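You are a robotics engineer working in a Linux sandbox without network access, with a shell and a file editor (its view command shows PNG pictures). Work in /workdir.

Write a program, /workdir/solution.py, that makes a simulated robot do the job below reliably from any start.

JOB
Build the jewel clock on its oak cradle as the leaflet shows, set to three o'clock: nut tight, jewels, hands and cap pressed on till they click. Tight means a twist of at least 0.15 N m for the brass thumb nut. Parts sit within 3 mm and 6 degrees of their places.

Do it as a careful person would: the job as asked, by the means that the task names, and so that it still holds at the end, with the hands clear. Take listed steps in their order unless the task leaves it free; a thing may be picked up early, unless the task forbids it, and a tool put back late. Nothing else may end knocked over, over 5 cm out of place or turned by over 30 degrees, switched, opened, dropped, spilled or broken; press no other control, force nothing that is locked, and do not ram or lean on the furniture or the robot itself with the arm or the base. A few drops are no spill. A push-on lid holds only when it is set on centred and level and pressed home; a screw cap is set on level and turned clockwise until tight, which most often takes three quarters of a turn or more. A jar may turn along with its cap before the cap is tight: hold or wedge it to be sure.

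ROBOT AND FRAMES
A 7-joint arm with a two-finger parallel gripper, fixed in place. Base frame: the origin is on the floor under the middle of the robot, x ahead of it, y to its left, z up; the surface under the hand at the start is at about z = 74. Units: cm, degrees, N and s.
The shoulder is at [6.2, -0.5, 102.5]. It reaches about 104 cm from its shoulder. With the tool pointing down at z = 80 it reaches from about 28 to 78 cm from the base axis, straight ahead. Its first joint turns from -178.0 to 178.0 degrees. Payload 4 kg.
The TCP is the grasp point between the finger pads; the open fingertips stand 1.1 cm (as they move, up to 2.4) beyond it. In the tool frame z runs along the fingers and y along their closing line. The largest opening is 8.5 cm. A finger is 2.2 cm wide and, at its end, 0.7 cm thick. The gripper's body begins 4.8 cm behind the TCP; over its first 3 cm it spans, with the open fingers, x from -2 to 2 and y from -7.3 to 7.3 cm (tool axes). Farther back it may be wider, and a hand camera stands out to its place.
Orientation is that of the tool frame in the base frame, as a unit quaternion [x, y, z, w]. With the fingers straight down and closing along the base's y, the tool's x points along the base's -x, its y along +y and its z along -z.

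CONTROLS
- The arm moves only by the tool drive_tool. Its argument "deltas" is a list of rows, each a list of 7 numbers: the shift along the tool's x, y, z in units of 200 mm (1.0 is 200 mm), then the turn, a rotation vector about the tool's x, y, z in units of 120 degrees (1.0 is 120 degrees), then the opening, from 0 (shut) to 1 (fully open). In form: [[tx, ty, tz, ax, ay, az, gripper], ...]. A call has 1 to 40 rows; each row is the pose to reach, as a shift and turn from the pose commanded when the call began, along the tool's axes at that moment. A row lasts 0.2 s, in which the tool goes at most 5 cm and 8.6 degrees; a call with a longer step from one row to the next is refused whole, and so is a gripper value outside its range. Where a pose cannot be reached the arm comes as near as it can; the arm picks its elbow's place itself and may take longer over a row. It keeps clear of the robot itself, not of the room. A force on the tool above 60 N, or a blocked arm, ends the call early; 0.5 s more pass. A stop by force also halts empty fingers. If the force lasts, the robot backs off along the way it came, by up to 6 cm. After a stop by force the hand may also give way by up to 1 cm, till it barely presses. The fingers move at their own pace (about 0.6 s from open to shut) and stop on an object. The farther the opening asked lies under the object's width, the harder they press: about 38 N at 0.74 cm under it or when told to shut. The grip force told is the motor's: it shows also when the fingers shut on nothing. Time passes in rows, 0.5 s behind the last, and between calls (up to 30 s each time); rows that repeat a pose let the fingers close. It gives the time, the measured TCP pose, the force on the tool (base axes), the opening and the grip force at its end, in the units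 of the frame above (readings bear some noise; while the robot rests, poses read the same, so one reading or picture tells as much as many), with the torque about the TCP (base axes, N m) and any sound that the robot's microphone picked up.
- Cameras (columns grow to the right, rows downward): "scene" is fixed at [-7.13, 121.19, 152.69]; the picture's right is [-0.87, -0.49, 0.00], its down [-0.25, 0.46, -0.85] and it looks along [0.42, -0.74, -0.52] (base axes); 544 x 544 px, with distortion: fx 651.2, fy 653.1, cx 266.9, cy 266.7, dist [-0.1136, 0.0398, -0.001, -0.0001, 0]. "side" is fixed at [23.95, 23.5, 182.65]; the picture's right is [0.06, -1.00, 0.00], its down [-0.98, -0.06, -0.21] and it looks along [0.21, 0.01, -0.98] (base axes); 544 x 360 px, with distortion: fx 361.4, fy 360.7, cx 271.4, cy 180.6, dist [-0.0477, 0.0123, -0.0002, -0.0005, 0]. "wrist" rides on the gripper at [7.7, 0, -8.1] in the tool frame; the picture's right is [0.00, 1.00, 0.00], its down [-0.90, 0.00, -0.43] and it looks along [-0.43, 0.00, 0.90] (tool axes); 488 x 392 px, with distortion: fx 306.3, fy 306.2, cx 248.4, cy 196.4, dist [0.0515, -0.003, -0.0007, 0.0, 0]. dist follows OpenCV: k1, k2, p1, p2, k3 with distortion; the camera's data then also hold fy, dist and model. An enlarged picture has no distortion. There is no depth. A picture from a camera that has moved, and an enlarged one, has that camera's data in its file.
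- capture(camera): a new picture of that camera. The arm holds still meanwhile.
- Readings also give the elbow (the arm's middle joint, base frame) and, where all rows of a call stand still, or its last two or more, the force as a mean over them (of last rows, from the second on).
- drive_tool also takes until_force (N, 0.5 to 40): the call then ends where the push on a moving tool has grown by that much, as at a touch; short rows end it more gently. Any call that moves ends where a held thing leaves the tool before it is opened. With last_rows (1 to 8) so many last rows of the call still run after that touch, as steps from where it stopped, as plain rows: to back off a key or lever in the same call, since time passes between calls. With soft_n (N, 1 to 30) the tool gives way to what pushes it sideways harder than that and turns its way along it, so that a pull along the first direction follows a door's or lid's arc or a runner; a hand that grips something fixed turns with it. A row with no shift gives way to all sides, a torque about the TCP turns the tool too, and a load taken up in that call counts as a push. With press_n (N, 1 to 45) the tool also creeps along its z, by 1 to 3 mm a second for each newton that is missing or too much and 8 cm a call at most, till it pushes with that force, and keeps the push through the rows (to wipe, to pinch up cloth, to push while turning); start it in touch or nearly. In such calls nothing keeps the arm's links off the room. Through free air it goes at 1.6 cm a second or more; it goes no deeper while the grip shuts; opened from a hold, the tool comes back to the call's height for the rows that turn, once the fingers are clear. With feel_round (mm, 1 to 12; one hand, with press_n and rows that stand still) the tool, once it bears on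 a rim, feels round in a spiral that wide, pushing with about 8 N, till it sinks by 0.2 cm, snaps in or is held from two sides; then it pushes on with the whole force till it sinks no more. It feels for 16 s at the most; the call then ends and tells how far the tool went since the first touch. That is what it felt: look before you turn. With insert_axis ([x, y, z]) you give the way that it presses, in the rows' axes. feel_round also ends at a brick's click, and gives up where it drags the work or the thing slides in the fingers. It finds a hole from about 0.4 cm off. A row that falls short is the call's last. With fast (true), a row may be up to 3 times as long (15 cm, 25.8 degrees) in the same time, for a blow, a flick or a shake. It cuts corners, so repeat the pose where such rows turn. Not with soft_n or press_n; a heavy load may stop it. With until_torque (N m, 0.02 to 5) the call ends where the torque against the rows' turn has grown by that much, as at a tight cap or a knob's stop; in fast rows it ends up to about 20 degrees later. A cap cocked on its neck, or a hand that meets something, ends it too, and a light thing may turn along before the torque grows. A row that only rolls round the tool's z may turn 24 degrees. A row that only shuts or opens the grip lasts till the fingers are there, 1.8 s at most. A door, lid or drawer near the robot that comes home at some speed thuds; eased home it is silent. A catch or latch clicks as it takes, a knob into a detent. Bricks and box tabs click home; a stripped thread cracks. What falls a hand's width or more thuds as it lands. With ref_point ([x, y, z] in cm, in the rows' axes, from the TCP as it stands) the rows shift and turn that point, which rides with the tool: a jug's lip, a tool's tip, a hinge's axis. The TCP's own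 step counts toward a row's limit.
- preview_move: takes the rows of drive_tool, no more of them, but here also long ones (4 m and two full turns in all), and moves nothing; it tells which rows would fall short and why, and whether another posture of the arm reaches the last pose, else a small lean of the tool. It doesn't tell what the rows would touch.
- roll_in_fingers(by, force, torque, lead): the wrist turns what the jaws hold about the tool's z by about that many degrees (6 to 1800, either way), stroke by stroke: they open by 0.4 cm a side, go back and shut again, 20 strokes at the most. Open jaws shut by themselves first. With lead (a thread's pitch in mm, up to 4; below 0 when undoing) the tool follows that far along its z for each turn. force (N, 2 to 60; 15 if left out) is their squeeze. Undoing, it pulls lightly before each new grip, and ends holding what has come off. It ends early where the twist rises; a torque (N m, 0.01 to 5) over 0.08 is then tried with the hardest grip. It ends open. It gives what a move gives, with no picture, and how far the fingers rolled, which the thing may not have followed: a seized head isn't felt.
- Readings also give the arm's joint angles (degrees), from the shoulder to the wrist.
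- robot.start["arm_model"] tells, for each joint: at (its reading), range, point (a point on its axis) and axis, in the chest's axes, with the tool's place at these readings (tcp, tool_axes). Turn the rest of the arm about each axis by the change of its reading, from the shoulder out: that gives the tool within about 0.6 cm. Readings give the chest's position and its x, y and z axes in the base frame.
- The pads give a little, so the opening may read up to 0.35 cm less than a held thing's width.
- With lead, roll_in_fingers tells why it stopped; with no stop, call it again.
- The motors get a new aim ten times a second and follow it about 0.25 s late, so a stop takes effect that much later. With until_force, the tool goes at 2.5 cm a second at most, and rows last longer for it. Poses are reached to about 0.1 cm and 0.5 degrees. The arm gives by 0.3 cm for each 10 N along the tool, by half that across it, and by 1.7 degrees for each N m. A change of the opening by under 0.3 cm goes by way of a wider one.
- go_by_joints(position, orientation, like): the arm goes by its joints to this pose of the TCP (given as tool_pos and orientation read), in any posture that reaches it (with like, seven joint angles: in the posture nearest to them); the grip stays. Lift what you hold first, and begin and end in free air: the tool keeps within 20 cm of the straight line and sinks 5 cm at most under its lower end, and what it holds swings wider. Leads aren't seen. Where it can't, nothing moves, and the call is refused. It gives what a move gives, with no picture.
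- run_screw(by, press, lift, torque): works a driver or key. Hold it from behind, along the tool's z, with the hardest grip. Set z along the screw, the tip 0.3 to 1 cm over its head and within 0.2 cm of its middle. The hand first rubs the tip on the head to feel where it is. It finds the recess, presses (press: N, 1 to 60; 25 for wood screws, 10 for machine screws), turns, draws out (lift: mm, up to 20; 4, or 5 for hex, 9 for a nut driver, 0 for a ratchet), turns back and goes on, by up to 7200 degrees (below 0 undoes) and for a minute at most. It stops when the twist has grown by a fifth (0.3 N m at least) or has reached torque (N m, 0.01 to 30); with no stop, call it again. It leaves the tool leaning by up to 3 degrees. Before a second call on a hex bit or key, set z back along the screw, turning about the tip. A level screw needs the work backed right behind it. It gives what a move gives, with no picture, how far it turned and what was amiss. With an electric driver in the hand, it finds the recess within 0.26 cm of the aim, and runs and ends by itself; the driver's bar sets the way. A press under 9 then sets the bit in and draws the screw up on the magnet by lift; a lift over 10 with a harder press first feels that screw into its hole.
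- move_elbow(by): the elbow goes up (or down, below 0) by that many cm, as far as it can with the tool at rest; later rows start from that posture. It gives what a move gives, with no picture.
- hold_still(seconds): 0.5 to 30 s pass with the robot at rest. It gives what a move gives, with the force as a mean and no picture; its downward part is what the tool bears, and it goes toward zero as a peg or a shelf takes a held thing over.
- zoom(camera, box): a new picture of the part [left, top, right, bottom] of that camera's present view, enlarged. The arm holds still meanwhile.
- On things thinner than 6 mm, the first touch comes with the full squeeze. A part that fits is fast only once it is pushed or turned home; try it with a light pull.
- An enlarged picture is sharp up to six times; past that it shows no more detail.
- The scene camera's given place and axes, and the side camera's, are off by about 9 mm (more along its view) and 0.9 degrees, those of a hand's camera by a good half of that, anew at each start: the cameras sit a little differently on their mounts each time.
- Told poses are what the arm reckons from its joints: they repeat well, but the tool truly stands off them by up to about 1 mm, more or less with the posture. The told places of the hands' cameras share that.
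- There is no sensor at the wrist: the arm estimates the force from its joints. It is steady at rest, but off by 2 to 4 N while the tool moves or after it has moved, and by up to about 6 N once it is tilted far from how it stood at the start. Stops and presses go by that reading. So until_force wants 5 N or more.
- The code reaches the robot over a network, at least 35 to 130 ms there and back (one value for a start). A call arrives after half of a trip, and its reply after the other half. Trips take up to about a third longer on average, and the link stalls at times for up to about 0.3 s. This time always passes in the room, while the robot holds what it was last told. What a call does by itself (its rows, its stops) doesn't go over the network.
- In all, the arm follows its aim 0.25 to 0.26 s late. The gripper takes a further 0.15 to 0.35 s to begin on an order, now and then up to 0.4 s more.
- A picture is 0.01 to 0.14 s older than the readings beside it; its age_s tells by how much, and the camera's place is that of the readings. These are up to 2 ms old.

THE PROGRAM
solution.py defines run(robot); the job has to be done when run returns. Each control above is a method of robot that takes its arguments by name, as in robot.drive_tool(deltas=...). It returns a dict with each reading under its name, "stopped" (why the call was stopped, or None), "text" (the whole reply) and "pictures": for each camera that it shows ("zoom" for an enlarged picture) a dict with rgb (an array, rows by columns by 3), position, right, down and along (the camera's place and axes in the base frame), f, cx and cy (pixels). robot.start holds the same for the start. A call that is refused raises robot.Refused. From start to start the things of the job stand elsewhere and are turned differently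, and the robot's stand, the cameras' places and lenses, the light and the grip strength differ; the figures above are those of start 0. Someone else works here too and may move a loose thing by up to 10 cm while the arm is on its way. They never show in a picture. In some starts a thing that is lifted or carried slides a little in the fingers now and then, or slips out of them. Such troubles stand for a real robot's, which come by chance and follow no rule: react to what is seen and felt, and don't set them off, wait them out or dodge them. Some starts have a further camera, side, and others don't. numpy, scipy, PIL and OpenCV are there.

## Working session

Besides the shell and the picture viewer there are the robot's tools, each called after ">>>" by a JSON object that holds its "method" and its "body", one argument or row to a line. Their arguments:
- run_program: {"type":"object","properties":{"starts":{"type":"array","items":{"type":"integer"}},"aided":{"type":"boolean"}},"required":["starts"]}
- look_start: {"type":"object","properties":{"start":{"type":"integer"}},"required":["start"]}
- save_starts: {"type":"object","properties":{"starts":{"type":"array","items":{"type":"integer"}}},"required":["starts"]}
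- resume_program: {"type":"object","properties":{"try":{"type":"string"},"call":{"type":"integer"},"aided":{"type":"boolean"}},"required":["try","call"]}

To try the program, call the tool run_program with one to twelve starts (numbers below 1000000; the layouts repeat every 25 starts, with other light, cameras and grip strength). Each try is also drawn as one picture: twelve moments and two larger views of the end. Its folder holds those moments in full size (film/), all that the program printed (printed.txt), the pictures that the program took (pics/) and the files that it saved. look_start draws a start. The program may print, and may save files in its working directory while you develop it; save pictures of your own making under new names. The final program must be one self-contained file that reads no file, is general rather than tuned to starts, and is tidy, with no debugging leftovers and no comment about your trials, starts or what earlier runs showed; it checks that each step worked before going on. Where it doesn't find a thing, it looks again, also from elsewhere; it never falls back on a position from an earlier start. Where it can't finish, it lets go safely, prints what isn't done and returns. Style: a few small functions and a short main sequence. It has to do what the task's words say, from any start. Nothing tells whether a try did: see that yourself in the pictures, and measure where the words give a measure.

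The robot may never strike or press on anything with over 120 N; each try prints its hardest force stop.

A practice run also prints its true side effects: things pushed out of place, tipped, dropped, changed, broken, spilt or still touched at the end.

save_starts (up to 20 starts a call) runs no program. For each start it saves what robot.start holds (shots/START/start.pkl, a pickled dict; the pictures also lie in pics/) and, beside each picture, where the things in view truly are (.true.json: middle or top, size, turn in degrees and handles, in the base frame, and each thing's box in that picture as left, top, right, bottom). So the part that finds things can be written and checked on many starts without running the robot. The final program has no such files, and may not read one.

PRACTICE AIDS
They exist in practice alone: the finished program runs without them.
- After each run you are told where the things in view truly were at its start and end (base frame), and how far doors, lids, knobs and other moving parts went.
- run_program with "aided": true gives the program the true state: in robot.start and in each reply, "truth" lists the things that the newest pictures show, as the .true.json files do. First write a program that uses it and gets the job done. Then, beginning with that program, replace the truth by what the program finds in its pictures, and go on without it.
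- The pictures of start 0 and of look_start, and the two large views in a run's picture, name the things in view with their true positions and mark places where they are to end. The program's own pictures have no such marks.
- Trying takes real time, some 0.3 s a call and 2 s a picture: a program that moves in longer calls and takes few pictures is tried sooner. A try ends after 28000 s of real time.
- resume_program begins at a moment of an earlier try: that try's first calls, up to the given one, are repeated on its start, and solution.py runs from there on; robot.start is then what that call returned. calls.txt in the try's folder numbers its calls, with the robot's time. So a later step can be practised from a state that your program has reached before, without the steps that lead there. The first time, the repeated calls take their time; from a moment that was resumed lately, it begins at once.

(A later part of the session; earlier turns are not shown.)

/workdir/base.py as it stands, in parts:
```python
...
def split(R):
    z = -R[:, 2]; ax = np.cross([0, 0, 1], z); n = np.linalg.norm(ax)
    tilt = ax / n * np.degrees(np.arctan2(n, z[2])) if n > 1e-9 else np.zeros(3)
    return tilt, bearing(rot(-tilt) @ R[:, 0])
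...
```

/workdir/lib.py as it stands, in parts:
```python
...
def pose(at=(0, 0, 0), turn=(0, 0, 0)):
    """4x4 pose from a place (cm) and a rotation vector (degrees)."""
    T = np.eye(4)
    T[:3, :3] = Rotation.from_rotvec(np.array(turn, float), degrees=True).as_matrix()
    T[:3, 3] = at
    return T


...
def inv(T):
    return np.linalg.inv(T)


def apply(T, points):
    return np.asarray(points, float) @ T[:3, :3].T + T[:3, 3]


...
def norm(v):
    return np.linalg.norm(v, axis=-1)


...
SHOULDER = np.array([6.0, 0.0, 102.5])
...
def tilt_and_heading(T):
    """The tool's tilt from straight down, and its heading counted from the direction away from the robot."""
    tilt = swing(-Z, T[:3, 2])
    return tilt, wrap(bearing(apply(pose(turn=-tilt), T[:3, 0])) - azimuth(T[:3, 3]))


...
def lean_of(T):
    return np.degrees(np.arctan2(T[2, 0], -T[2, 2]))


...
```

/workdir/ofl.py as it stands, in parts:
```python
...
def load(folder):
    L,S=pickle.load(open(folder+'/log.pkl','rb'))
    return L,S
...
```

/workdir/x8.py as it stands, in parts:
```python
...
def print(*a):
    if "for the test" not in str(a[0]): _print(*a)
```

```bash
cd /workdir && cat src/z_dev.py x0.py x8.py; cat pp.sh show.py js.py jt.py; ls runs
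```

```text
# ---- development hooks
import os, pickle, time, traceback, base64, zlib
np.set_printoptions(precision=2, suppress=True, linewidth=170)
LOG = []
TAG = ['']
CALLS = [0]
def trace(*a):
    TEXT.append(' '.join(str(x) for x in [f'[{CALLS[0]}]', *[round(float(x), 2) if isinstance(x, (float, np.floating)) else x for x in a]]))
    if os.environ.get('ECHO'): print(TEXT[-1])
TEXT = []
_vinit = View.__init__
def _logged(self, picture, mount, fix, width):
    _vinit(self, picture, mount, fix, width)
    self.n = len(LOG)
    LOG.append(dict(picture={k: v for k, v in picture.items() if k != 'rgb'}, png=cv2.imencode('.png', picture['rgb'])[1].tobytes(), mount=mount, fix=fix, width=width, tag=TAG[0], call=CALLS[0], fits=[]))
View.__init__ = _logged
STATE = {}
def dump():
    pickle.dump((LOG, STATE), open('log.pkl', 'wb')); open('trace.txt', 'w').write('\n'.join(TEXT) + '\n')
def shown(views, shape, T):
    name = [k for k, v in globals().items() if v is shape]
    for v in views:
        if hasattr(v, 'n') and v.n < len(LOG): LOG[v.n]['fits'].append((v.outline(shape, T)[1]))
    return T
def rel(T, ref=np.eye(4)):
    D = inv(ref) @ T
    return np.r_[D[:3, 3], turn_of(D)].round(2)
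class Proxy:
    def __init__(self, robot, verbose=False):
        self._r, self.start, self.Refused, self.verbose = robot, robot.start, robot.Refused, verbose
    def __getattr__(self, name):
        def call(**k):
            r = getattr(self._r, name)(**k)
            CALLS[0] += 1
            STATE.setdefault('calls', []).append((CALLS[0], name, {a: b for a, b in k.items() if a != 'deltas'}, r['text']))
            return r
        return call
def say(arm, what):
    r = arm.reply
    skip = ('tool_pos','force','wrist_torque','grip_width','gripper_force','stopped','text','pictures','orientation','joint angles','elbow','chest position','chest axes','clock',"joints allow a turn about the tool's z of")
    extra = [l for l in r['text'].split('\n') if l.split(':')[0] not in skip]
    text = '|'.join(l for l in extra if not l.startswith('mean force')).replace("; the commanded pose now lies on the row's line, as far along as the tool got", '').replace('the force on the tool changed by as much as was asked', 'FORCE').replace('; the commanded pose is now the measured one', '').replace('the torque grew by the amount asked', 'TORQUE')
    trace(what, 'F', r['force'], 'Tz', r['wrist_torque'][2], 'w', r['grip_width'], text[:300])
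def checkpoint(bench, name):
    a = bench.arm
    maps = {k: zlib.compress((np.where(m > 0.15, m, 0).clip(0, 2.5) * 20000).astype(np.uint16).tobytes()) for k, m in bench.survey.maps.items()}
    w = a.robot.start['pictures']['wrist']
    STATE.setdefault('ck', {})[CALLS[0]] = dict(name=name, arm={k: v for k, v in vars(a).items() if k != 'robot'} | dict(reply={k: v for k, v in a.reply.items() if k != 'pictures'}),
        wrist={**w, 'rgb': np.zeros(w['rgb'].shape[:2] + (0,))}, maps=maps, rounds=bench.survey.rounds, gains=bench.survey.gains, todo=[p.name for p in bench.todo],
        bench={k: v for k, v in vars(bench).items() if k not in ('arm', 'survey', 'todo', 'part')} | dict(part=bench.part and bench.part.name), extra=dict(EXTRA))
    trace('==', name, a.reply['clock'], 'J3', a.reply['joint angles'][2])
EXTRA = {}
def restore(robot, blob):
    call, c = pickle.loads(base64.b64decode(blob))
    CALLS[0] = call
    p = Proxy(robot); p.start = {**robot.start, 'pictures': {'wrist': c['wrist']}}
    a = Arm.__new__(Arm); vars(a).update(c['arm']); a.robot = p
    if 'clicks' in c['arm']: a.snaps, a.pops = a.clicks, 0; c['bench']['runout'] = np.array([-0.08, 0, 0])
    b = Bench.__new__(Bench); vars(b).update(c['bench']); b.arm = a
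    b.part = b.part and [q for q in PARTS if q.name == b.part][0]
    b.survey = Survey(a, b.frame); b.survey.rounds = c['rounds']; b.survey.gains = c.get('gains', np.ones(3) / 255)
    b.survey.maps = {k: np.frombuffer(zlib.decompress(m), np.uint16).reshape(PLAN.shape[:2]) / 20000 for k, m in c['maps'].items()}
    b.todo = [q for q in PARTS if q.name in c['todo']]
    EXTRA.update(c['extra'])
    return b


# stress test: every part is let fall once somewhere on its way
DROPPED = set()
RNG = np.random.default_rng(int(time.time()))
P_JEWEL = 0.5
_travel = Bench.travel
def _dropping(self, goal):
    arm = self.arm
    if self.part and self.part.name not in DROPPED:
        DROPPED.add(self.part.name)
        if self.part.shape is not JEWEL or RNG.random() < P_JEWEL:
            def cut(*goals, **k):
                if len(goals) < 4:
                    return Arm.move(arm, *goals, **k)
                del arm.move
                n = max(2, round(len(goals) * RNG.uniform(0.3, 1.1)))
                arm.move(*goals[:n], **k)
                trace("DROP", self.part.name, rel(arm.at @ self.held, self.clock)[:3])
                arm.grip(arm.width + 1.0); arm.grip(0)
                raise Trouble("dropped for the test")
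            arm.move = cut
    _travel(self, goal)
Bench.travel = _dropping
_print = print
def print(*a):
    if "for the test" not in str(a[0]): _print(*a)
#!/bin/bash
# compact view of a printed.txt
sed -e 's/; the commanded pose now lies on the row.s line, as far along as the tool got//; s/the force on the tool changed by as much as was asked/FORCE/; s/; the commanded pose is now the measured one//; s/mean force/mF/; s/  */ /g; s/\[ /[/g; s/-0\. /0 /g; s/ 0\. / 0 /g; s/0\.\]/0]/g; s/ \]/]/g' $(ls runs/$1/printed.txt runs/$1/trace.txt 2>/dev/null | tail -1) | grep -v -E "${2:-^$}" | cut -c1-${3:-260}
import os
import sys
from ofl import *
# show.py cols scale RUN:callA-callB[,callC-callD] ...
cols=int(sys.argv[1]); sc=float(sys.argv[2]); ims=[]
for spec in sys.argv[3:]:
    run,rs=spec.split(':'); L,S=load('runs/'+run)
    rs=[[int(x) for x in (r.split('-')*2)[:2]] for r in rs.split(',')]
    for n,e in enumerate(L):
        if not any(a<=e['call']<=b for a,b in rs): continue
        im=cv2.imdecode(np.frombuffer(e['png'],np.uint8),1)[...,::-1].copy()
        g=float(os.environ.get('G',1))
        if g!=1: im=(255*(im/255)**g).astype(np.uint8)
        if not os.environ.get('RAW'):
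          for px,col in zip(e.get('fits',[]),[(0,255,0),(255,0,255),(255,255,0),(0,0,255)]*5):
            for p in px: cv2.circle(im,tuple(int(x) for x in np.round(p*16)),10,col,-1,cv2.LINE_AA,4)
        im=cv2.resize(im,None,fx=sc,fy=sc,interpolation=cv2.INTER_AREA if sc<1 else cv2.INTER_CUBIC)
        cv2.putText(im,f"{run[-8:]} #{n} c{e.get('call')} {e['tag']}",(30,16),0,0.45,(255,255,255),1)
        ims.append(im)
sheet(ims,'v/show.png',cols)
import sys,pickle,re,glob,numpy as np
from scipy.spatial.transform import Rotation as R
for run in [r for a in sys.argv[1:] for r in sorted(glob.glob(f'runs/{a}*'))]:
    S=pickle.load(open(f'{run}/log.pkl','rb'))[1]; rows=[]; odd=[]
    for n,name,k,text in S['calls']:
        d=dict(l.split(': ',1) for l in text.split('\n') if ': ' in l)
        if 'joint angles' not in d or name=='zoom': continue
        f=lambda s: [float(x) for x in re.findall(r'-?[\d.]+',s)]
        tilt=np.degrees(np.arccos(np.clip(-R.from_quat(f(d['orientation'])).as_matrix()[2,2],-1,1)))
        rows.append([n,tilt,*f(d['joint angles']),*f(d['elbow'])])
        if name!='move_elbow' and 'out of reach' in text: odd.append(n)
        if 'leant' in text: odd.append(-n)
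    A=np.array(rows); up=A[:,1]<10
    print(run[5:],'|J3|max',abs(A[:,4]).max(),'|J5|max up',abs(A[up,6]).max(),'all',abs(A[:,6]).max(),'J6min up',A[up,7].min(),'all',A[:,7].min(),'J7',abs(A[:,8]).max(),'elbow z',A[:,11].min(),'elb',sum(c[1]=='move_elbow' for c in S['calls']),'joints',sum(c[1]=='go_by_joints' for c in S['calls']),odd[:8])
import sys,pickle,re
S=pickle.load(open(f'runs/{sys.argv[1]}/log.pkl','rb'))[1]; a,b=int(sys.argv[2]),int(sys.argv[3])
for n,name,k,text in S['calls']:
    if a<=n<=b and name!='zoom':
        d=dict(l.split(': ',1) for l in text.split('\n') if ': ' in l)
        f=lambda s: ' '.join(str(round(float(x))) for x in re.findall(r'-?[\d.]+',s))
        extra=[l[:110] for l in text.split('\n') if l.split(':')[0] not in ('tool_pos','force','wrist_torque','grip_width','gripper_force','orientation','joint angles','elbow','chest position','chest axes','clock',"joints allow a turn about the tool's z of",'mean force')]
        print(n,name[:6],'P',f(d['tool_pos']),'J',f(d['joint angles']),'E',f(d['elbow']),*extra)
002_start1
003_start0
004_start0
005_start0
006_start0
007_start0
008_start0
009_start0
009_start11
009_start2
010_start0
011_start1
011_start10
011_start12
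011_start3
011_start4
011_start5
011_start6
011_start7
011_start8
011_start9
012_start26
012_start27
012_start28
012_start29
012_start30
012_start31
012_start32
012_start33
012_start34
012_start36
013_start0
014_start0
014_start10
015_start0
016_start0
017_start0
017_start10
017_start4
017_start9
018_start1
018_start2
018_start3
018_start4
018_start5
018_start6
018_start7
018_start8
019_start6
020_start11
020_start12
020_start2
020_start6
020_start8
020_start9
021_start12
022_start0
022_start12
022_start3
022_start5
```

```bash
cd /workdir && python3 js.py 018 020 022; python3 jt.py 018_start4 95 135 | cut -c1-200
```

```text
018_start1 |J3|max 72.7 |J5|max up 64.3 all 117.5 J6min up 29.3 all -68.4 J7 138.8 elbow z 113.99 elb 2 joints 1 []
018_start2 |J3|max 43.1 |J5|max up 28.0 all 46.0 J6min up 43.5 all 12.9 J7 117.8 elbow z 119.9 elb 2 joints 1 []
018_start3 |J3|max 72.5 |J5|max up 65.0 all 65.0 J6min up 23.8 all -67.1 J7 100.4 elbow z 115.2 elb 1 joints 1 []
018_start4 |J3|max 105.2 |J5|max up 169.0 all 174.1 J6min up -111.9 all -117.6 J7 175.5 elbow z 110.19 elb 25 joints 1 [126, 705, 728, 773]
018_start5 |J3|max 67.9 |J5|max up 61.6 all 61.6 J6min up 27.6 all -67.7 J7 143.2 elbow z 113.9 elb 4 joints 1 []
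018_start6 |J3|max 67.0 |J5|max up 59.6 all 59.6 J6min up 15.1 all -67.2 J7 129.7 elbow z 114.3 elb 7 joints 1 []
018_start7 |J3|max 70.3 |J5|max up 63.3 all 63.3 J6min up 35.7 all -67.5 J7 102.1 elbow z 115.41 elb 1 joints 1 []
018_start8 |J3|max 69.4 |J5|max up 58.6 all 58.6 J6min up 20.3 all 15.1 J7 131.3 elbow z 114.69 elb 4 joints 1 []
020_start11 |J3|max 73.0 |J5|max up 64.9 all 77.9 J6min up 30.0 all -66.9 J7 174.5 elbow z 113.3 elb 4 joints 1 []
020_start12 |J3|max 82.4 |J5|max up 66.9 all 66.9 J6min up 36.6 all -24.7 J7 102.5 elbow z 116.0 elb 2 joints 1 []
020_start2 |J3|max 70.2 |J5|max up 63.6 all 63.6 J6min up 34.3 all -67.0 J7 144.6 elbow z 114.7 elb 1 joints 1 []
020_start6 |J3|max 73.2 |J5|max up 65.2 all 65.2 J6min up 14.6 all -68.1 J7 128.5 elbow z 114.4 elb 0 joints 1 []
020_start8 |J3|max 64.1 |J5|max up 57.2 all 57.2 J6min up 20.1 all 14.3 J7 118.8 elbow z 115.01 elb 2 joints 1 []
020_start9 |J3|max 62.2 |J5|max up 56.7 all 56.7 J6min up 35.7 all 24.4 J7 149.6 elbow z 114.89 elb 0 joints 1 []
022_start0 |J3|max 163.4 |J5|max up 174.8 all 175.2 J6min up -117.7 all -117.7 J7 175.8 elbow z 105.02 elb 111 joints 1 [425, 428, -430, -433, -436, -437, -439, -440]
022_start12 |J3|max 56.6 |J5|max up 30.9 all 49.2 J6min up 40.9 all 25.5 J7 86.5 elbow z 118.19 elb 56 joints 1 []
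022_start3 |J3|max 30.5 |J5|max up 22.2 all 39.8 J6min up 42.6 all 24.7 J7 80.1 elbow z 115.4 elb 0 joints 1 []
022_start5 |J3|max 42.4 |J5|max up 23.5 all 45.4 J6min up 50.3 all 28.2 J7 84.9 elbow z 116.2 elb 2 joints 1 []
95 drive_ P 34 49 95 J 54 39 -12 69 8 72 -11 E 22 21 135
97 drive_ P 15 57 88 J 71 46 -19 72 15 65 -4 E 16 28 132
99 drive_ P 4 57 88 J 82 46 -18 72 15 65 -15 E 11 30 132
101 drive_ P 9 59 83 J 78 51 -18 71 16 61 -8 E 14 32 129
103 drive_ P 9 59 80 J 78 53 -18 72 17 58 -8 E 14 33 128
104 drive_ P 9 59 78 J 78 55 -17 73 17 55 -8 E 14 33 127
105 drive_ P 9 59 78 J 78 55 -17 73 17 55 -8 E 14 33 127
106 drive_ P 9 59 80 J 78 53 -18 72 17 58 -8 E 14 32 128
107 drive_ P 39 45 87 J 47 44 -13 76 10 61 -1 E 26 21 133
110 drive_ P 39 45 85 J 45 45 -14 77 9 59 0 E 27 21 132
111 drive_ P 39 45 82 J 45 48 -13 78 9 55 0 E 28 22 131 stopped in row 18: the force on the tool changed by as much as was asked; the commanded pose now lies on the r
112 drive_ P 39 45 82 J 45 48 -13 78 9 55 0 E 28 22 131
113 drive_ P 39 45 86 J 45 45 -14 76 8 60 1 E 27 20 132
114 drive_ P 43 41 91 J 41 40 -12 75 8 66 1 E 27 17 135
116 drive_ P 34 47 91 J 52 40 -12 75 8 66 -11 E 23 21 135
118 drive_ P 5 71 88 J 86 64 -18 34 17 79 -1 E 9 38 121
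120 drive_ P -6 70 88 J 95 64 -18 33 17 79 -10 E 3 38 121
122 drive_ P -2 74 82 J 93 73 -16 23 16 80 -10 E 4 40 115
123 drive_ P -2 74 82 J 93 73 -16 23 16 80 -10 E 4 40 115
125 drive_ P -2 74 83 J 94 73 -16 21 16 82 -9 E 4 40 115
126 drive_ P -2 73 90 J 96 75 -14 2 15 98 -6 E 2 40 114 out of reach, approached as far as the arm can: row 3 (row 3: joint 4 at its end (1 is at the shoulder); short
127 drive_ P -2 73 90 J 96 75 -14 2 15 98 -6 E 2 40 114
128 drive_ P 0 59 106 J 86 23 -14 82 8 51 -6 E 8 16 141
130 drive_ P 3 77 87 J 89 64 -12 33 10 68 2 E 7 38 121
131 drive_ P 3 77 87 J 89 64 -12 33 10 68 2 E 7 38 121
133 drive_ P -8 76 87 J 98 64 -10 33 11 68 -8 E 1 38 121
135 drive_ P -4 81 82 J 101 68 0 36 14 53 -32 E -1 39 118
```

```bash
cd /workdir && python3 - <<'E'
import pickle
d=pickle.load(open('shots/0/start.pkl','rb'))
import pprint; pprint.pprint(d['arm_model'])
print(d.keys())
E
ls shots | head -40; cat ofl.py ed.py
```

```text
{'at': [18.11, 20.17, 39.85, 87.24, -13.07, 77.29, -156.95],
 'axis': [[0.0, 0.0, 1.0],
          [-0.3108, 0.9505, 0.0],
          [-0.3278, -0.1072, -0.9387],
          [0.3331, 0.9166, -0.221],
          [-0.8988, 0.3795, 0.2193],
          [0.3889, 0.9213, -0.0003],
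          [-0.0005, 0.0006, 1.0]],
 'point': [[6.0, 0.0, -12.84],
           [6.17, -0.51, 0.0],
           [13.26, 1.14, 19.75],
           [20.37, 3.98, 39.35],
           [39.32, -3.35, 34.64],
           [48.84, -7.35, 32.32],
           [48.86, -7.34, 15.57]],
 'range': [[-175.0, 175.0],
           [-126.0, 126.0],
           [-175.0, 175.0],
           [2.0, 145.0],
           [-175.0, 175.0],
           [-117.0, 117.0],
           [-175.0, 175.0]],
 'slides': [False, False, False, False, False, False, False],
 'tcp': [48.87, -7.35, 1.37],
 'tool_axes': [[-1.0, -0.003, -0.0005],
               [-0.003, 1.0, -0.0006],
               [0.0005, -0.0006, -1.0]]}
dict_keys(['stopped', 'text', 'clock', 'tool_pos', 'orientation', 'force', 'wrist_torque', 'grip_width', 'gripper_force', 'joint angles', 'elbow', 'chest position', 'chest axes', 'pictures', 'arm_model'])
0
1
10
11
12
2
3
4
5
6
7
8
9
from lib import *
import pickle, glob, json
def load(folder):
    L,S=pickle.load(open(folder+'/log.pkl','rb'))
    return L,S
def view(e):
    p=dict(e['picture']); p['rgb']=cv2.imdecode(np.frombuffer(e['png'],np.uint8),1)
    v=View(p,e['mount'],e['fix'],e['width']); LOG.clear(); v.tag=e['tag']; return v
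def bgr(v): return np.ascontiguousarray(v.rgb[...,::-1])
def sheet(ims,out,cols=3,scale=1):
    ims=[cv2.resize(i,None,fx=scale,fy=scale,interpolation=cv2.INTER_AREA if scale<1 else cv2.INTER_CUBIC) for i in ims]
    H=max(i.shape[0] for i in ims); W=max(i.shape[1] for i in ims); rows=(len(ims)+cols-1)//cols
    M=np.zeros((rows*H,cols*W,3),np.uint8)
    for k,i in enumerate(ims):
        r,c=divmod(k,cols); M[r*H:r*H+i.shape[0],c*W:c*W+i.shape[1]]=i
        cv2.putText(M,str(k),(c*W+4,r*H+16),0,0.5,(0,255,255),1)
    cv2.imwrite(out,M)
def draw(im,v,shape,T,col=(0,255,0)):
    _,px,_,_=v.outline(shape,T)
    for p in px: cv2.circle(im,tuple(np.round(p*16).astype(int)),8,col,-1,cv2.LINE_AA,4)
    return im
def sub(f,a,b,n=1):
    f='src/'+[x for x in __import__('os').listdir('src') if x.startswith(f)][0]
    s=open(f).read(); assert s.count(a)>=1,(f,a); assert n==0 or s.count(a)==1,('many',f,a); open(f,'w').write(s.replace(a,b))
def between(f,a,b,new):
    f='src/'+[x for x in __import__('os').listdir('src') if x.startswith(f)][0]
    s=open(f).read(); i=s.index(a); j=s.index(b,i+1) if b else len(s); open(f,'w').write(s[:i]+new+s[j:])
```

```bash
cd /workdir && python3 jt.py 018_start4 135 200 | cut -c1-150 | head -60; python3 jt.py 018_start4 700 730 | cut -c1-330
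```

```text
135 drive_ P -4 81 82 J 101 68 0 36 14 53 -32 E -1 39 118
137 drive_ P -4 81 79 J 101 70 0 38 14 50 -33 E -1 39 117
138 drive_ P -4 81 79 J 101 70 0 38 14 50 -33 E -1 39 117
139 drive_ P -4 81 77 J 101 72 0 39 14 48 -33 E -1 39 116
140 drive_ P -4 81 77 J 101 72 0 39 14 48 -33 E -1 39 116
141 drive_ P -4 81 79 J 101 70 0 38 14 50 -33 E -1 39 117
142 drive_ P 39 45 87 J 47 32 -9 106 12 18 -9 E 21 16 138
145 drive_ P 39 45 86 J 46 34 -10 102 11 25 -8 E 23 17 137
146 drive_ P 39 45 83 J 47 38 -9 103 12 20 -8 E 24 18 136
147 drive_ P 39 45 83 J 83 52 36 79 -9 56 -90 E 10 33 128
148 drive_ P 39 45 83 J 83 52 36 79 -9 56 -90 E 10 33 128
149 drive_ P 39 45 83 J 83 52 36 79 -9 56 -90 E 10 33 128
150 drive_ P 39 45 86 J 84 49 36 77 -8 61 -89 E 10 32 130
151 move_e P 39 45 86 J 76 46 20 77 6 61 -100 E 14 29 132 out of reach, approached as far as the arm can: row 1
152 drive_ P 39 45 86 J 42 47 -28 76 28 64 52 E 29 20 132
153 drive_ P 39 45 84 J 33 52 -40 77 34 64 96 E 34 18 129
154 drive_ P 39 45 82 J 34 54 -40 78 35 61 95 E 34 18 128
155 drive_ P 39 45 82 J 34 53 -39 78 36 61 95 E 34 18 128
156 drive_ P 39 45 82 J 84 59 61 81 -52 71 -84 E 11 36 124
157 drive_ P 39 45 82 J 83 59 61 80 -52 71 -84 E 11 36 124
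158 drive_ P 39 45 82 J 26 62 -60 78 54 71 84 E 39 15 123
159 drive_ P 39 45 82 J 26 62 -60 78 54 71 84 E 39 16 123
160 drive_ P 39 45 82 J 26 62 -60 78 54 71 84 E 39 16 123
161 drive_ P 39 45 82 J 85 61 66 81 -56 74 -82 E 10 37 122
162 drive_ P 39 45 82 J 85 61 66 81 -56 74 -81 E 10 37 122
163 drive_ P 39 45 82 J 28 59 -55 78 50 68 86 E 38 16 124
164 drive_ P 39 45 82 J 28 59 -55 78 50 68 86 E 38 16 124
165 drive_ P 39 45 82 J 28 59 -55 78 50 68 86 E 38 16 124
166 drive_ P 39 45 82 J 83 58 59 81 -51 70 -84 E 11 36 124
167 drive_ P 39 45 82 J 83 58 59 81 -51 70 -84 E 11 36 124
168 drive_ P 39 45 82 J 28 58 -54 78 48 67 87 E 38 16 125
169 drive_ P 39 45 82 J 28 58 -53 78 48 67 87 E 38 16 125
170 drive_ P 39 45 82 J 28 59 -53 78 48 67 87 E 38 16 125
171 drive_ P 39 45 82 J 84 60 64 81 -55 73 -82 E 10 37 123
172 drive_ P 39 45 82 J 84 60 64 81 -55 73 -82 E 11 37 123
173 drive_ P 39 45 82 J 26 62 -62 78 55 72 83 E 40 15 122
174 drive_ P 39 45 82 J 26 62 -62 78 55 72 83 E 40 15 122
175 drive_ P 39 45 82 J 26 62 -62 78 55 72 83 E 40 15 123
176 drive_ P 39 45 82 J 83 58 60 81 -52 70 -84 E 11 36 124
177 drive_ P 39 45 82 J 83 58 60 81 -51 70 -84 E 11 36 124
178 drive_ P 39 45 82 J 28 59 -53 78 48 67 87 E 38 16 125
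179 drive_ P 39 45 82 J 28 59 -53 78 48 67 87 E 38 16 125
180 drive_ P 39 45 82 J 28 58 -53 78 48 67 87 E 38 16 125
181 drive_ P 39 45 82 J 84 61 64 81 -55 73 -82 E 10 37 123
182 drive_ P 39 45 82 J 84 60 64 81 -55 73 -82 E 10 37 123
183 drive_ P 39 45 82 J 26 62 -60 78 54 71 84 E 39 15 123
184 drive_ P 39 45 82 J 26 62 -60 78 54 71 84 E 39 15 123
185 drive_ P 39 45 82 J 26 62 -60 78 54 71 84 E 39 15 123
186 drive_ P 39 45 82 J 53 47 -1 79 0 54 26 E 25 24 131 stopped in row 5: the torque grew by the amount asked; the commanded pose is now the measured 
187 drive_ P 39 45 82 J 59 46 10 80 -10 54 -12 E 22 26 131
188 drive_ P 39 45 82 J 59 46 10 80 -10 54 -12 E 22 26 131
189 drive_ P 39 45 82 J 27 60 -57 78 51 69 86 E 39 16 124
190 drive_ P 39 45 82 J 27 60 -56 78 50 68 86 E 39 16 124
191 drive_ P 39 45 82 J 27 60 -56 78 51 68 86 E 39 16 124
192 drive_ P 39 45 82 J 81 56 55 81 -48 68 -87 E 12 35 125
193 drive_ P 39 45 82 J 81 56 55 80 -47 68 -87 E 12 35 125
194 drive_ P 39 45 82 J 27 60 -56 78 51 69 86 E 39 16 124
195 drive_ P 39 45 82 J 27 60 -56 78 51 68 86 E 38 16 124
196 drive_ P 39 45 82 J 27 60 -56 78 51 68 86 E 38 16 124
197 drive_ P 39 45 82 J 81 56 55 81 -48 68 -86 E 12 35 125
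701 drive_ P 19 60 89 J 96 54 46 61 144 -78 -164 E 3 34 127
703 drive_ P 19 60 89 J 96 54 46 61 144 -78 -164 E 3 34 127
704 move_e P 19 60 89 J 87 50 21 60 163 -72 -175 E 8 32 130 out of reach, approached as far as the arm can: row 1
705 drive_ P 22 59 89 J 100 79 105 63 88 -112 -175 E 1 41 110 out of reach, approached as far as the arm can: row 8 (row 8: joint 7 at its end (1 is at the shoulder); short
706 drive_ P 22 59 89 J 99 79 105 63 88 -112 -175 E 1 41 110
708 drive_ P 22 59 89 J 99 79 105 63 88 -112 -175 E 1 41 110
709 move_e P 22 59 89 J 100 74 97 63 96 -106 -175 E 0 40 113 out of reach, approached as far as the arm can: row 1
710 drive_ P 22 61 89 J 108 75 93 56 117 -94 -67 E -6 39 113
712 drive_ P 22 61 89 J 108 75 93 56 117 -94 -67 E -6 39 113
713 move_e P 22 61 89 J 96 55 32 55 170 -76 -91 E 3 35 126 out of reach, approached as far as the arm can: row 1
714 drive_ P 25 58 82 J 45 49 -38 117 144 31 -125 E 29 22 130
716 drive_ P 24 58 80 J 44 54 -39 117 149 35 -128 E 31 23 127
717 drive_ P 24 58 77 J 44 58 -39 117 151 38 -128 E 32 24 125
718 drive_ P 24 58 77 J 44 58 -40 117 151 38 -128 E 32 24 125
719 drive_ P 24 58 80 J 44 54 -40 117 148 35 -126 E 31 23 128
720 drive_ P 24 58 83 J 44 48 -38 117 144 30 -126 E 29 21 131
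721 move_e P 24 58 83 J 56 43 -21 117 162 24 -151 E 22 23 134 out of reach, approached as far as the arm can: row 1
722 drive_ P 47 28 79 J 48 72 43 48 148 -105 -162 E 34 29 115
723 drive_ P 47 28 79 J 48 72 43 48 148 -105 -162 E 34 29 115
724 drive_ P 47 28 78 J 48 74 43 48 147 -104 -162 E 34 30 114
725 drive_ P 47 28 78 J 48 74 43 48 147 -104 -162 E 34 29 114 stopped in row 1: the held thing left the tool; the commanded pose is now the measured one
726 drive_ P 47 28 83 J 48 69 44 47 148 -109 -162 E 33 29 117
727 drive_ P 47 28 93 J 44 62 34 40 158 -118 -167 E 34 25 122
728 drive_ P 37 21 103 J 111 4 84 110 174 -58 -172 E 6 4 144 out of reach, approached as far as the arm can: row 8 (row 8: joint 5 at its end (1 is at the shoulder); short
729 drive_ P 37 21 103 J 111 4 84 110 174 -58 -172 E 6 4 144
```

```bash
cd /workdir && python3 jt.py 022_start0 385 432 | cut -c1-200
```

```text
385 drive_ P 55 1 83 J 70 63 60 128 -18 -7 -60 E 20 35 121
386 move_e P 55 1 83 J 41 46 16 126 -76 -42 6 E 30 20 131 out of reach, approached as far as the arm can: row 1
387 drive_ P 56 -6 88 J -34 45 -47 87 -145 -64 159 E 30 -17 133
389 drive_ P 56 -6 88 J -34 45 -47 87 -145 -64 159 E 30 -17 133
390 move_e P 56 -6 88 J -24 39 -28 88 -160 -58 171 E 30 -11 135 out of reach, approached as far as the arm can: row 1
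391 drive_ P 56 5 88 J -18 43 -41 87 -149 -62 149 E 33 -9 134
393 drive_ P 56 5 88 J -18 43 -41 87 -149 -62 149 E 33 -9 134
394 move_e P 56 5 88 J -4 37 -15 88 -169 -57 165 E 31 -2 136 out of reach, approached as far as the arm can: row 1
395 drive_ P 56 0 83 J -18 44 -30 91 -154 -52 159 E 33 -10 133
397 drive_ P 56 0 80 J -20 48 -33 92 -148 -50 154 E 35 -11 131
398 drive_ P 56 0 78 J -21 51 -35 93 -143 -48 151 E 36 -12 129
399 drive_ P 56 0 78 J -21 51 -35 93 -143 -48 151 E 36 -12 129
400 drive_ P 56 0 80 J -22 49 -37 92 -145 -52 152 E 35 -12 131
401 drive_ P 56 0 84 J -25 47 -42 91 -144 -57 151 E 33 -13 132
402 move_e P 56 0 84 J -15 42 -24 91 -160 -52 164 E 33 -8 134 out of reach, approached as far as the arm can: row 1
403 drive_ P 58 14 83 J -8 51 -43 83 -143 -61 150 E 38 -5 129
406 drive_ P 58 13 82 J -8 52 -42 84 -142 -59 149 E 38 -5 129
407 drive_ P 58 14 81 J -8 53 -42 84 -141 -58 149 E 39 -5 128 heard: snap
408 drive_ P 58 14 81 J -8 53 -42 84 -141 -58 149 E 39 -5 128
409 drive_ P 58 14 81 J -8 53 -42 84 -141 -58 149 E 39 -5 128
410 drive_ P 58 14 85 J -9 50 -44 83 -143 -62 150 E 37 -6 130
411 drive_ P 58 13 85 J -9 50 -44 82 -143 -62 150 E 37 -6 130
412 move_e P 58 13 85 J 9 42 -10 83 -171 -55 171 E 34 4 134 out of reach, approached as far as the arm can: row 1
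413 drive_ P 69 -19 88 J -30 63 -46 44 -140 -84 168 E 38 -19 122
415 drive_ P 69 -19 88 J -30 63 -46 44 -140 -84 168 E 38 -19 122
416 move_e P 69 -19 88 J -26 60 -32 45 -153 -81 173 E 38 -17 124 out of reach, approached as far as the arm can: row 1
417 drive_ P 71 -8 88 J -20 62 -43 46 -143 -82 159 E 40 -13 123
419 drive_ P 71 -8 88 J -20 62 -43 46 -143 -82 159 E 40 -13 123
420 move_e P 71 -8 88 J -13 57 -18 46 -165 -78 168 E 40 -9 125 out of reach, approached as far as the arm can: row 1
421 drive_ P 70 -16 86 J -36 67 -49 44 -152 -80 84 E 37 -23 120
423 drive_ P 70 -16 86 J -35 67 -49 44 -152 -80 84 E 37 -23 120
424 move_e P 70 -16 86 J -30 62 -29 45 -172 -78 92 E 38 -19 122 out of reach, approached as far as the arm can: row 1
425 drive_ P 70 -13 86 J -35 81 -98 58 -90 -98 175 E 39 -25 110 out of reach, approached as far as the arm can: row 21 (row 21: joint 7 at its end (1 is at the shoulder); sho
426 drive_ P 70 -13 86 J -34 81 -98 58 -90 -98 175 E 39 -24 110
427 drive_ P 70 -13 86 J -34 81 -98 58 -90 -98 175 E 39 -24 110
428 drive_ P 70 -13 87 J -34 80 -98 57 -91 -99 176 E 39 -24 111 out of reach, approached as far as the arm can: row 1 (row 1: joint 7 at its end (1 is at the shoulder); short
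429 drive_ P 70 -13 87 J -34 80 -98 57 -91 -99 176 E 39 -24 111
430 drive_ P 55 -15 105 J -60 63 -115 96 -99 -98 121 E 23 -33 122 the upper arm leant on something, up to 31 N stops so far: 1 stopped in row 7: the arm was blocked; the commanded pose is now the meas
431 drive_ P 55 -15 105 J -60 63 -116 96 -99 -98 121 E 23 -33 122 stops so far: 1
432 drive_ P 55 -15 105 J -60 63 -116 96 -99 -98 121 E 23 -33 122 stops so far: 1
```

```bash
cd /workdir && python3 - <<'E'
import pickle,re,numpy as np,glob
from lib import *
for run in sorted(glob.glob('runs/018*')+glob.glob('runs/020*')+['runs/022_start0']):
    S=pickle.load(open(f'{run}/log.pkl','rb'))[1]; out=[];prev=None;last=None
    for n,name,k,text in S['calls']:
        d=dict(l.split(': ',1) for l in text.split('\n') if ': ' in l)
        if 'joint angles' not in d or name=='zoom': continue
        f=lambda s: np.array([float(x) for x in re.findall(r'-?[\d.]+',s)])
        T=pose(f(d['tool_pos']),Rotation.from_quat(f(d['orientation'])).as_rotvec(degrees=True)); J=f(d['joint angles'])
        odd=J[5]<10 or abs(J[4])>75
        row=f"  {n} {name[:5]} r{norm((T[:3,3]-SHOULDER)[:2]):.0f} lean {lean_of(T):.0f} hd {tilt_and_heading(T)[1]:.0f} J3-7 {J[2:].round().astype(int).tolist()}"
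        if odd!=prev and prev is not None or (odd and name=='move_elbow'): out.append(row if odd else last+'\n'+row+' (back)')
        prev=odd; last=row
    print(run); print('\n'.join(out[:14]))
E
```

```text
runs/018_start1
  447 drive r62 lean 55 hd 16 J3-7 [-49, 118, -8, -30, 53]
  454 move_ r62 lean 55 hd 16 J3-7 [-12, 118, 29, -36, -1]
  459 drive r54 lean 55 hd -0 J3-7 [1, 137, 0, -63, -1]
  460 drive r54 lean 0 hd 6 J3-7 [-6, 82, 5, 58, 2] (back)
  935 drive r42 lean -25 hd -152 J3-7 [-13, 131, -89, 9, -54]
  944 drive r53 lean 55 hd -0 J3-7 [-18, 137, -6, -65, 16]
  945 drive r54 lean -0 hd 6 J3-7 [8, 80, -6, 60, 10] (back)
  994 drive r38 lean 13 hd 7 J3-7 [-10, 131, -7, 7, 19]
  997 drive r38 lean 13 hd 7 J3-7 [-10, 131, -7, 8, 18]
  998 drive r56 lean -0 hd -125 J3-7 [33, 78, -26, 64, -105] (back)
runs/018_start2

runs/018_start3
  372 drive r54 lean 55 hd -0 J3-7 [4, 136, 1, -65, -3]
  375 drive r54 lean 55 hd -0 J3-7 [4, 137, 1, -63, -3]
  376 drive r55 lean -0 hd 6 J3-7 [-8, 79, 6, 61, 2] (back)
  391 drive r54 lean 55 hd 0 J3-7 [9, 136, 4, -65, -8]
  394 drive r54 lean 55 hd 0 J3-7 [9, 137, 4, -63, -8]
  395 drive r54 lean 0 hd 6 J3-7 [-9, 80, 7, 60, 1] (back)
runs/018_start4
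  692 move_ r57 lean 55 hd -52 J3-7 [14, 104, 77, 44, -145]
  698 move_ r61 lean 55 hd 0 J3-7 [-19, 124, 170, 47, -161]
  704 move_ r61 lean -0 hd -5 J3-7 [21, 60, 163, -72, -175]
  709 move_ r61 lean -3 hd -34 J3-7 [97, 63, 96, -106, -175]
  713 move_ r63 lean -17 hd 88 J3-7 [32, 55, 170, -76, -91]
  721 move_ r61 lean 45 hd 3 J3-7 [-21, 117, 162, 24, -151]
  732 move_ r37 lean 12 hd -0 J3-7 [84, 110, 174, -58, -172]
  736 move_ r46 lean 0 hd 8 J3-7 [21, 99, 167, -53, -160]
  740 move_ r45 lean -0 hd -7 J3-7 [27, 99, 163, -54, -171]
  756 move_ r56 lean 2 hd -18 J3-7 [40, 80, 148, -63, -175]
  760 move_ r55 lean 0 hd 6 J3-7 [17, 73, 169, -71, -166]
  764 move_ r55 lean -0 hd -6 J3-7 [25, 73, 164, -73, -174]
  768 move_ r56 lean 0 hd 6 J3-7 [24, 76, 162, -64, -161]
  772 move_ r56 lean 0 hd -5 J3-7 [29, 76, 158, -65, -169]
runs/018_start5
  398 drive r53 lean 55 hd -0 J3-7 [2, 137, 1, -66, -2]
  401 drive r53 lean 55 hd -0 J3-7 [2, 137, 1, -64, -2]
  402 drive r55 lean 0 hd 6 J3-7 [-8, 78, 6, 62, 1] (back)
  448 drive r48 lean 55 hd 33 J3-7 [-43, 134, 32, -30, 41]
  455 move_ r48 lean 55 hd 32 J3-7 [-16, 135, 54, -45, 9]
  455 move_ r48 lean 55 hd 32 J3-7 [-16, 135, 54, -45, 9]
  456 drive r50 lean -35 hd -0 J3-7 [-34, 44, 27, 104, -14] (back)
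runs/018_start6
  274 drive r56 lean 55 hd -0 J3-7 [2, 134, 0, -56, -1]
  279 drive r56 lean 55 hd 0 J3-7 [1, 133, 2, -61, -1]
  280 drive r50 lean -35 hd -0 J3-7 [6, 45, -4, 100, 3] (back)
  313 drive r49 lean 40 hd -1 J3-7 [10, 136, 8, -30, -11]
  318 drive r49 lean 40 hd -0 J3-7 [10, 136, 8, -36, -11]
  319 drive r50 lean -35 hd 0 J3-7 [-7, 46, 6, 100, -3] (back)
  409 drive r55 lean 55 hd -0 J3-7 [9, 135, 4, -63, -8]
  412 drive r55 lean 55 hd -0 J3-7 [9, 135, 4, -61, -8]
  413 drive r56 lean 0 hd 6 J3-7 [-9, 75, 6, 63, 2] (back)
  428 drive r54 lean 55 hd 0 J3-7 [7, 137, 3, -65, -6]
  431 drive r54 lean 55 hd 0 J3-7 [7, 137, 3, -63, -6]
  432 drive r54 lean 0 hd 6 J3-7 [-10, 79, 7, 61, 1] (back)
runs/018_start7
  311 drive r54 lean 55 hd -0 J3-7 [-15, 136, -5, -66, 14]
  314 drive r54 lean 55 hd -0 J3-7 [-15, 136, -6, -61, 14]
  315 drive r55 lean -0 hd 6 J3-7 [7, 76, -5, 64, 10] (back)
  432 drive r54 lean 55 hd -0 J3-7 [8, 137, 3, -66, -7]
  435 drive r54 lean 55 hd -0 J3-7 [8, 137, 3, -64, -7]
  436 drive r55 lean 0 hd 5 J3-7 [-9, 77, 6, 63, 1] (back)
runs/018_start8

runs/020_start11
  42 drive r38 lean 17 hd -7 J3-7 [0, 135, 43, 4, -51]
  45 drive r38 lean 17 hd -7 J3-7 [-1, 135, 42, 5, -51]
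  46 drive r57 lean 0 hd -78 J3-7 [-4, 77, 3, 57, -80] (back)
  299 drive r38 lean 55 hd 54 J3-7 [-56, 132, -28, 8, 128]
  304 drive r38 lean 55 hd 56 J3-7 [-54, 130, -25, 8, 128]
  305 drive r38 lean 55 hd 56 J3-7 [-57, 131, -26, 12, 124] (back)
  306 move_ r38 lean 55 hd 56 J3-7 [-13, 132, -78, 47, 174]
  306 move_ r38 lean 55 hd 56 J3-7 [-13, 132, -78, 47, 174]
  307 drive r50 lean -35 hd 0 J3-7 [33, 48, -25, 102, 14] (back)
  342 drive r49 lean 40 hd 0 J3-7 [-4, 136, -2, -30, 4]
  347 drive r49 lean 40 hd -1 J3-7 [-4, 137, -4, -36, 4]
  348 drive r49 lean -35 hd 0 J3-7 [7, 49, -5, 99, 3] (back)
  458 drive r54 lean 55 hd -0 J3-7 [2, 136, 1, -65, -2]
  462 drive r54 lean 55 hd -0 J3-7 [2, 137, 1, -63, -2]
  463 drive r55 lean 0 hd 6 J3-7 [-8, 79, 6, 61, 1] (back)
  478 drive r54 lean 55 hd -0 J3-7 [6, 136, 3, -65, -6]
  481 drive r54 lean 55 hd -0 J3-7 [6, 136, 3, -63, -6]
  482 drive r55 lean 0 hd 6 J3-7 [-10, 79, 7, 61, 0] (back)
runs/020_start12
  349 drive r78 lean 55 hd 6 J3-7 [-21, 89, -6, -20, 27]
runs/020_start2
  277 drive r54 lean 55 hd -0 J3-7 [-13, 135, -5, -65, 12]
  281 drive r54 lean 55 hd -0 J3-7 [-13, 136, -5, -63, 12]
  282 drive r56 lean -0 hd 6 J3-7 [6, 77, -5, 62, 10] (back)
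  297 drive r54 lean 55 hd 0 J3-7 [-4, 135, -1, -63, 4]
  300 drive r54 lean 55 hd 0 J3-7 [-4, 135, -1, -62, 4]
  301 drive r56 lean 0 hd 5 J3-7 [-1, 77, 0, 62, 5] (back)
runs/020_start6
  286 drive r56 lean 55 hd -0 J3-7 [2, 134, 0, -56, -2]
  291 drive r56 lean 55 hd -2 J3-7 [2, 133, -1, -61, -2]
  292 drive r50 lean -35 hd -0 J3-7 [7, 44, -6, 101, 3] (back)
  325 drive r49 lean 40 hd 0 J3-7 [8, 136, 8, -30, -10]
  330 drive r49 lean 40 hd -0 J3-7 [8, 136, 8, -36, -9]
  331 drive r50 lean -35 hd -0 J3-7 [-6, 46, 5, 100, -3] (back)
  419 drive r54 lean 55 hd 0 J3-7 [8, 137, 3, -66, -7]
  422 drive r54 lean 55 hd 0 J3-7 [8, 137, 4, -64, -7]
  423 drive r55 lean -0 hd 6 J3-7 [-8, 78, 6, 62, 1] (back)
  438 drive r54 lean 55 hd -0 J3-7 [7, 137, 3, -65, -6]
  441 drive r54 lean 55 hd -0 J3-7 [7, 137, 3, -63, -6]
  442 drive r55 lean 0 hd 6 J3-7 [-10, 78, 8, 61, 0] (back)
runs/020_start8

runs/020_start9

runs/022_start0
  381 drive r49 lean 55 hd -41 J3-7 [56, 127, -20, -11, -64]
  386 move_ r49 lean 55 hd -41 J3-7 [16, 126, -76, -42, 6]
  390 move_ r51 lean 0 hd 7 J3-7 [-28, 88, -160, -58, 171]
  394 move_ r51 lean 0 hd -6 J3-7 [-15, 88, -169, -57, 165]
  402 move_ r50 lean 0 hd 0 J3-7 [-24, 91, -160, -52, 164]
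  412 move_ r54 lean 0 hd -2 J3-7 [-10, 83, -171, -55, 171]
  416 move_ r66 lean -0 hd 5 J3-7 [-32, 45, -153, -81, 173]
  420 move_ r66 lean 0 hd -5 J3-7 [-18, 46, -165, -78, 168]
  424 move_ r66 lean -17 hd -88 J3-7 [-29, 45, -172, -78, 92]
  453 move_ r24 lean 25 hd -0 J3-7 [-156, 128, -156, -59, 152]
  457 move_ r66 lean 0 hd 5 J3-7 [-31, 45, -153, -80, 173]
  461 move_ r66 lean -0 hd -5 J3-7 [-13, 45, -169, -78, 171]
  469 move_ r65 lean 0 hd -4 J3-7 [-15, 51, -166, -71, 170]
  480 move_ r36 lean 26 hd -0 J3-7 [-128, 117, -159, -48, 160]
```

```bash
cd /workdir && python3 - <<'E'
import pickle,re,numpy as np,glob
from lib import *
for run in sorted(glob.glob('runs/018*')+glob.glob('runs/020*')+['runs/022_start0']):
    S=pickle.load(open(f'{run}/log.pkl','rb'))[1]
    F=list(S['ck'].values())[0]['bench']['frame']
    E=[]
    for n,name,k,text in S['calls']:
        d=dict(l.split(': ',1) for l in text.split('\n') if ': ' in l)
        if 'elbow' in d: E.append([n,*apply(inv(F),[float(x) for x in re.findall(r'-?[\d.]+',d['elbow'])])])
    E=np.array(E)
    print(run,'shoulder in frame',apply(inv(F),SHOULDER).round(),'elbow y min',E[E[:,2].argmin()].round(), E[E[:,0]==430].round())
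E
cat x6.py x7.py; ./pp.sh 022_start0 '^$' 150 | sed -n '/\[37[0-9]\]/,/\[392\]/p' | head -20
```

```text
runs/018_start1 shoulder in frame [-55.   1.  25.] elbow y min [942. -32. -26.  47.] [[430. -30.   7.  58.]]
runs/018_start2 shoulder in frame [-60.   6.  25.] elbow y min [357. -26.  -6.  47.] [[430. -26.   2.  49.]]
runs/018_start3 shoulder in frame [-53. -24.  25.] elbow y min [512. -29. -37.  57.] [[430. -18. -27.  48.]]
runs/018_start4 shoulder in frame [-55.  -9.  25.] elbow y min [680. -30. -26.  54.] [[430. -71. -11.  64.]]
runs/018_start5 shoulder in frame [-60.  -9.  25.] elbow y min [451. -58. -47.  41.] [[430. -22. -21.  38.]]
runs/018_start6 shoulder in frame [-48. -29.  25.] elbow y min [277. -14. -39.  48.] [[430. -14. -22.  48.]]
runs/018_start7 shoulder in frame [-60.   1.  25.] elbow y min [401. -33. -25.  44.] [[430. -24. -11.  44.]]
runs/018_start8 shoulder in frame [-54.  -4.  25.] elbow y min [483. -21. -24.  44.] []
runs/020_start11 shoulder in frame [-55.  11.  25.] elbow y min [302. -65. -28.  36.] []
runs/020_start12 shoulder in frame [-60.  -4.  25.] elbow y min [239. -24. -20.  38.] []
runs/020_start2 shoulder in frame [-60.   6.  25.] elbow y min [511. -33. -19.  44.] [[430. -36. -16.  51.]]
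runs/020_start6 shoulder in frame [-48. -30.  25.] elbow y min [ 28. -68. -42.  60.] [[430. -18. -24.  54.]]
runs/020_start8 shoulder in frame [-54.  -4.  25.] elbow y min [441. -22. -24.  45.] [[430. -30.  -1.  60.]]
runs/020_start9 shoulder in frame [-60.  -9.  25.] elbow y min [532. -33. -37.  40.] [[430. -60.  -9.  67.]]
runs/022_start0 shoulder in frame [-49. -20.  25.] elbow y min [440. -37. -53.  48.] [[430. -31. -53.  45.]]

def main(robot):
    bench = restore(robot, BLOB); arm = bench.arm
    arm.reply = robot.start; arm.at = arm.reading(); arm.opening = 2.4
    bench.todo = PARTS[-2:]; part = PARTS[-2]
    bench.rise()
    def measure():
        views = bench.look_at(apply(bench.seat(part), part.middle), 8.7)
        bench.clock = track(views, FACE, [bench.clock], 0.5, SLIDE)[0]; seat = bench.seat(part)
        T = shown(views, MINUTE, best_fit(views, MINUTE, search(views, MINUTE, [seat @ pose(turn=a * Z) for a in range(-40, 41, 2)], 0.4, 1.0)[:5], (0, 0, 0, 2, 2, 0)))
        H = refine(views, HOUR, bench.seat(PARTS[-3]), LEVEL)
        print("minute", support(views, MINUTE, T)[0], rel(T, seat), "hour", rel(H, bench.seat(PARTS[-3])), "clock", rel(bench.clock, bench.frame))
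        return T
    T = measure()
    yaw = turn_of(inv(bench.seat(part)) @ T)[2]
    seat = bench.seat(part) @ pose(turn=yaw * Z)
    G = min((seat @ pointing((0.25 + fingertip(1.5)) * Z, h) for h in np.arange(22.5, 360, 45)), key=lambda G: abs(tilt_and_heading(G)[1]))
    arm.opening = 2.6
    bench.travel(nudged(G, 2 * Z)); arm.picture(seat[:3, 3], 4)
    arm.move(G, step=0.5, until_force=8); say(arm, "down")
    arm.grip(0); say(arm, "grip")
    for k in range(4):
        arm.roll(yaw / 4, step=1); say(arm, "roll")
    arm.grip(2.5); say(arm, "open")
    bench.rise()
    measure()
    print("\n".join(TEXT))

def main(robot):
    bench = restore(robot, BLOB); arm = bench.arm
    arm.reply = robot.start; arm.at = arm.reading(); arm.opening = 3.5
    part = PARTS[4]
    bench.rise(); on_seat(bench, part)
    axis = bench.clock[:3, 3]
    for k in range(12):
        grasp = pointing(axis + (2.17 + fingertip(2.35)) * Z, azimuth(axis) + 120 - 7.5 * k)
        if not k: bench.travel(nudged(grasp, 2 * Z))
        arm.move(grasp, step=1); t0 = arm.reply["wrist_torque"][2]
        arm.grip(0); w, t1 = arm.width, arm.reply["wrist_torque"][2]
        h = tilt_and_heading(arm.reading())[1]
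        s = arm.roll(50, step=1.5, until_torque=0.3)
        print(k, "open", t0, "grip", w, t1, "stop", s, round(h - tilt_and_heading(arm.reading())[1], 1), arm.width, arm.reply["wrist_torque"][2], end=" ")
        arm.grip(3.5); print("after", arm.reply["wrist_torque"][2])
[374] recognise yellow jewel at 2 True 0.57 [2.13 -0.75 1.79 8.83 90.26 -18.83]
[374] colour yellow
[374] hold none
[374] hold 1.83 2.1 [np.float64(6.423439283380375), 60] -30.0 -36.89
[376] above 0.45 [0.01 -0.06 -0.24 -1.77 -0.2 0] [-0.03 0.03 0 -0.02 0.09 -0.09]
[379] grip 2.0 37.1
[380] spot 2.48 55.0 [0.75 -18.93 -0.07] -41.23
[382] down F [2.7, 0.9, 1.6] Tz -0.39 w 1.97 
[384] == turned yellow jewel at 2 611.3 J3 57.0
[384] try 3.14 [2. -20. -1.9]
[392] recognise yellow jewel at 2 True 0.83 [1.81 -19.88 -2.55 0.05 0.28 3.79]
```

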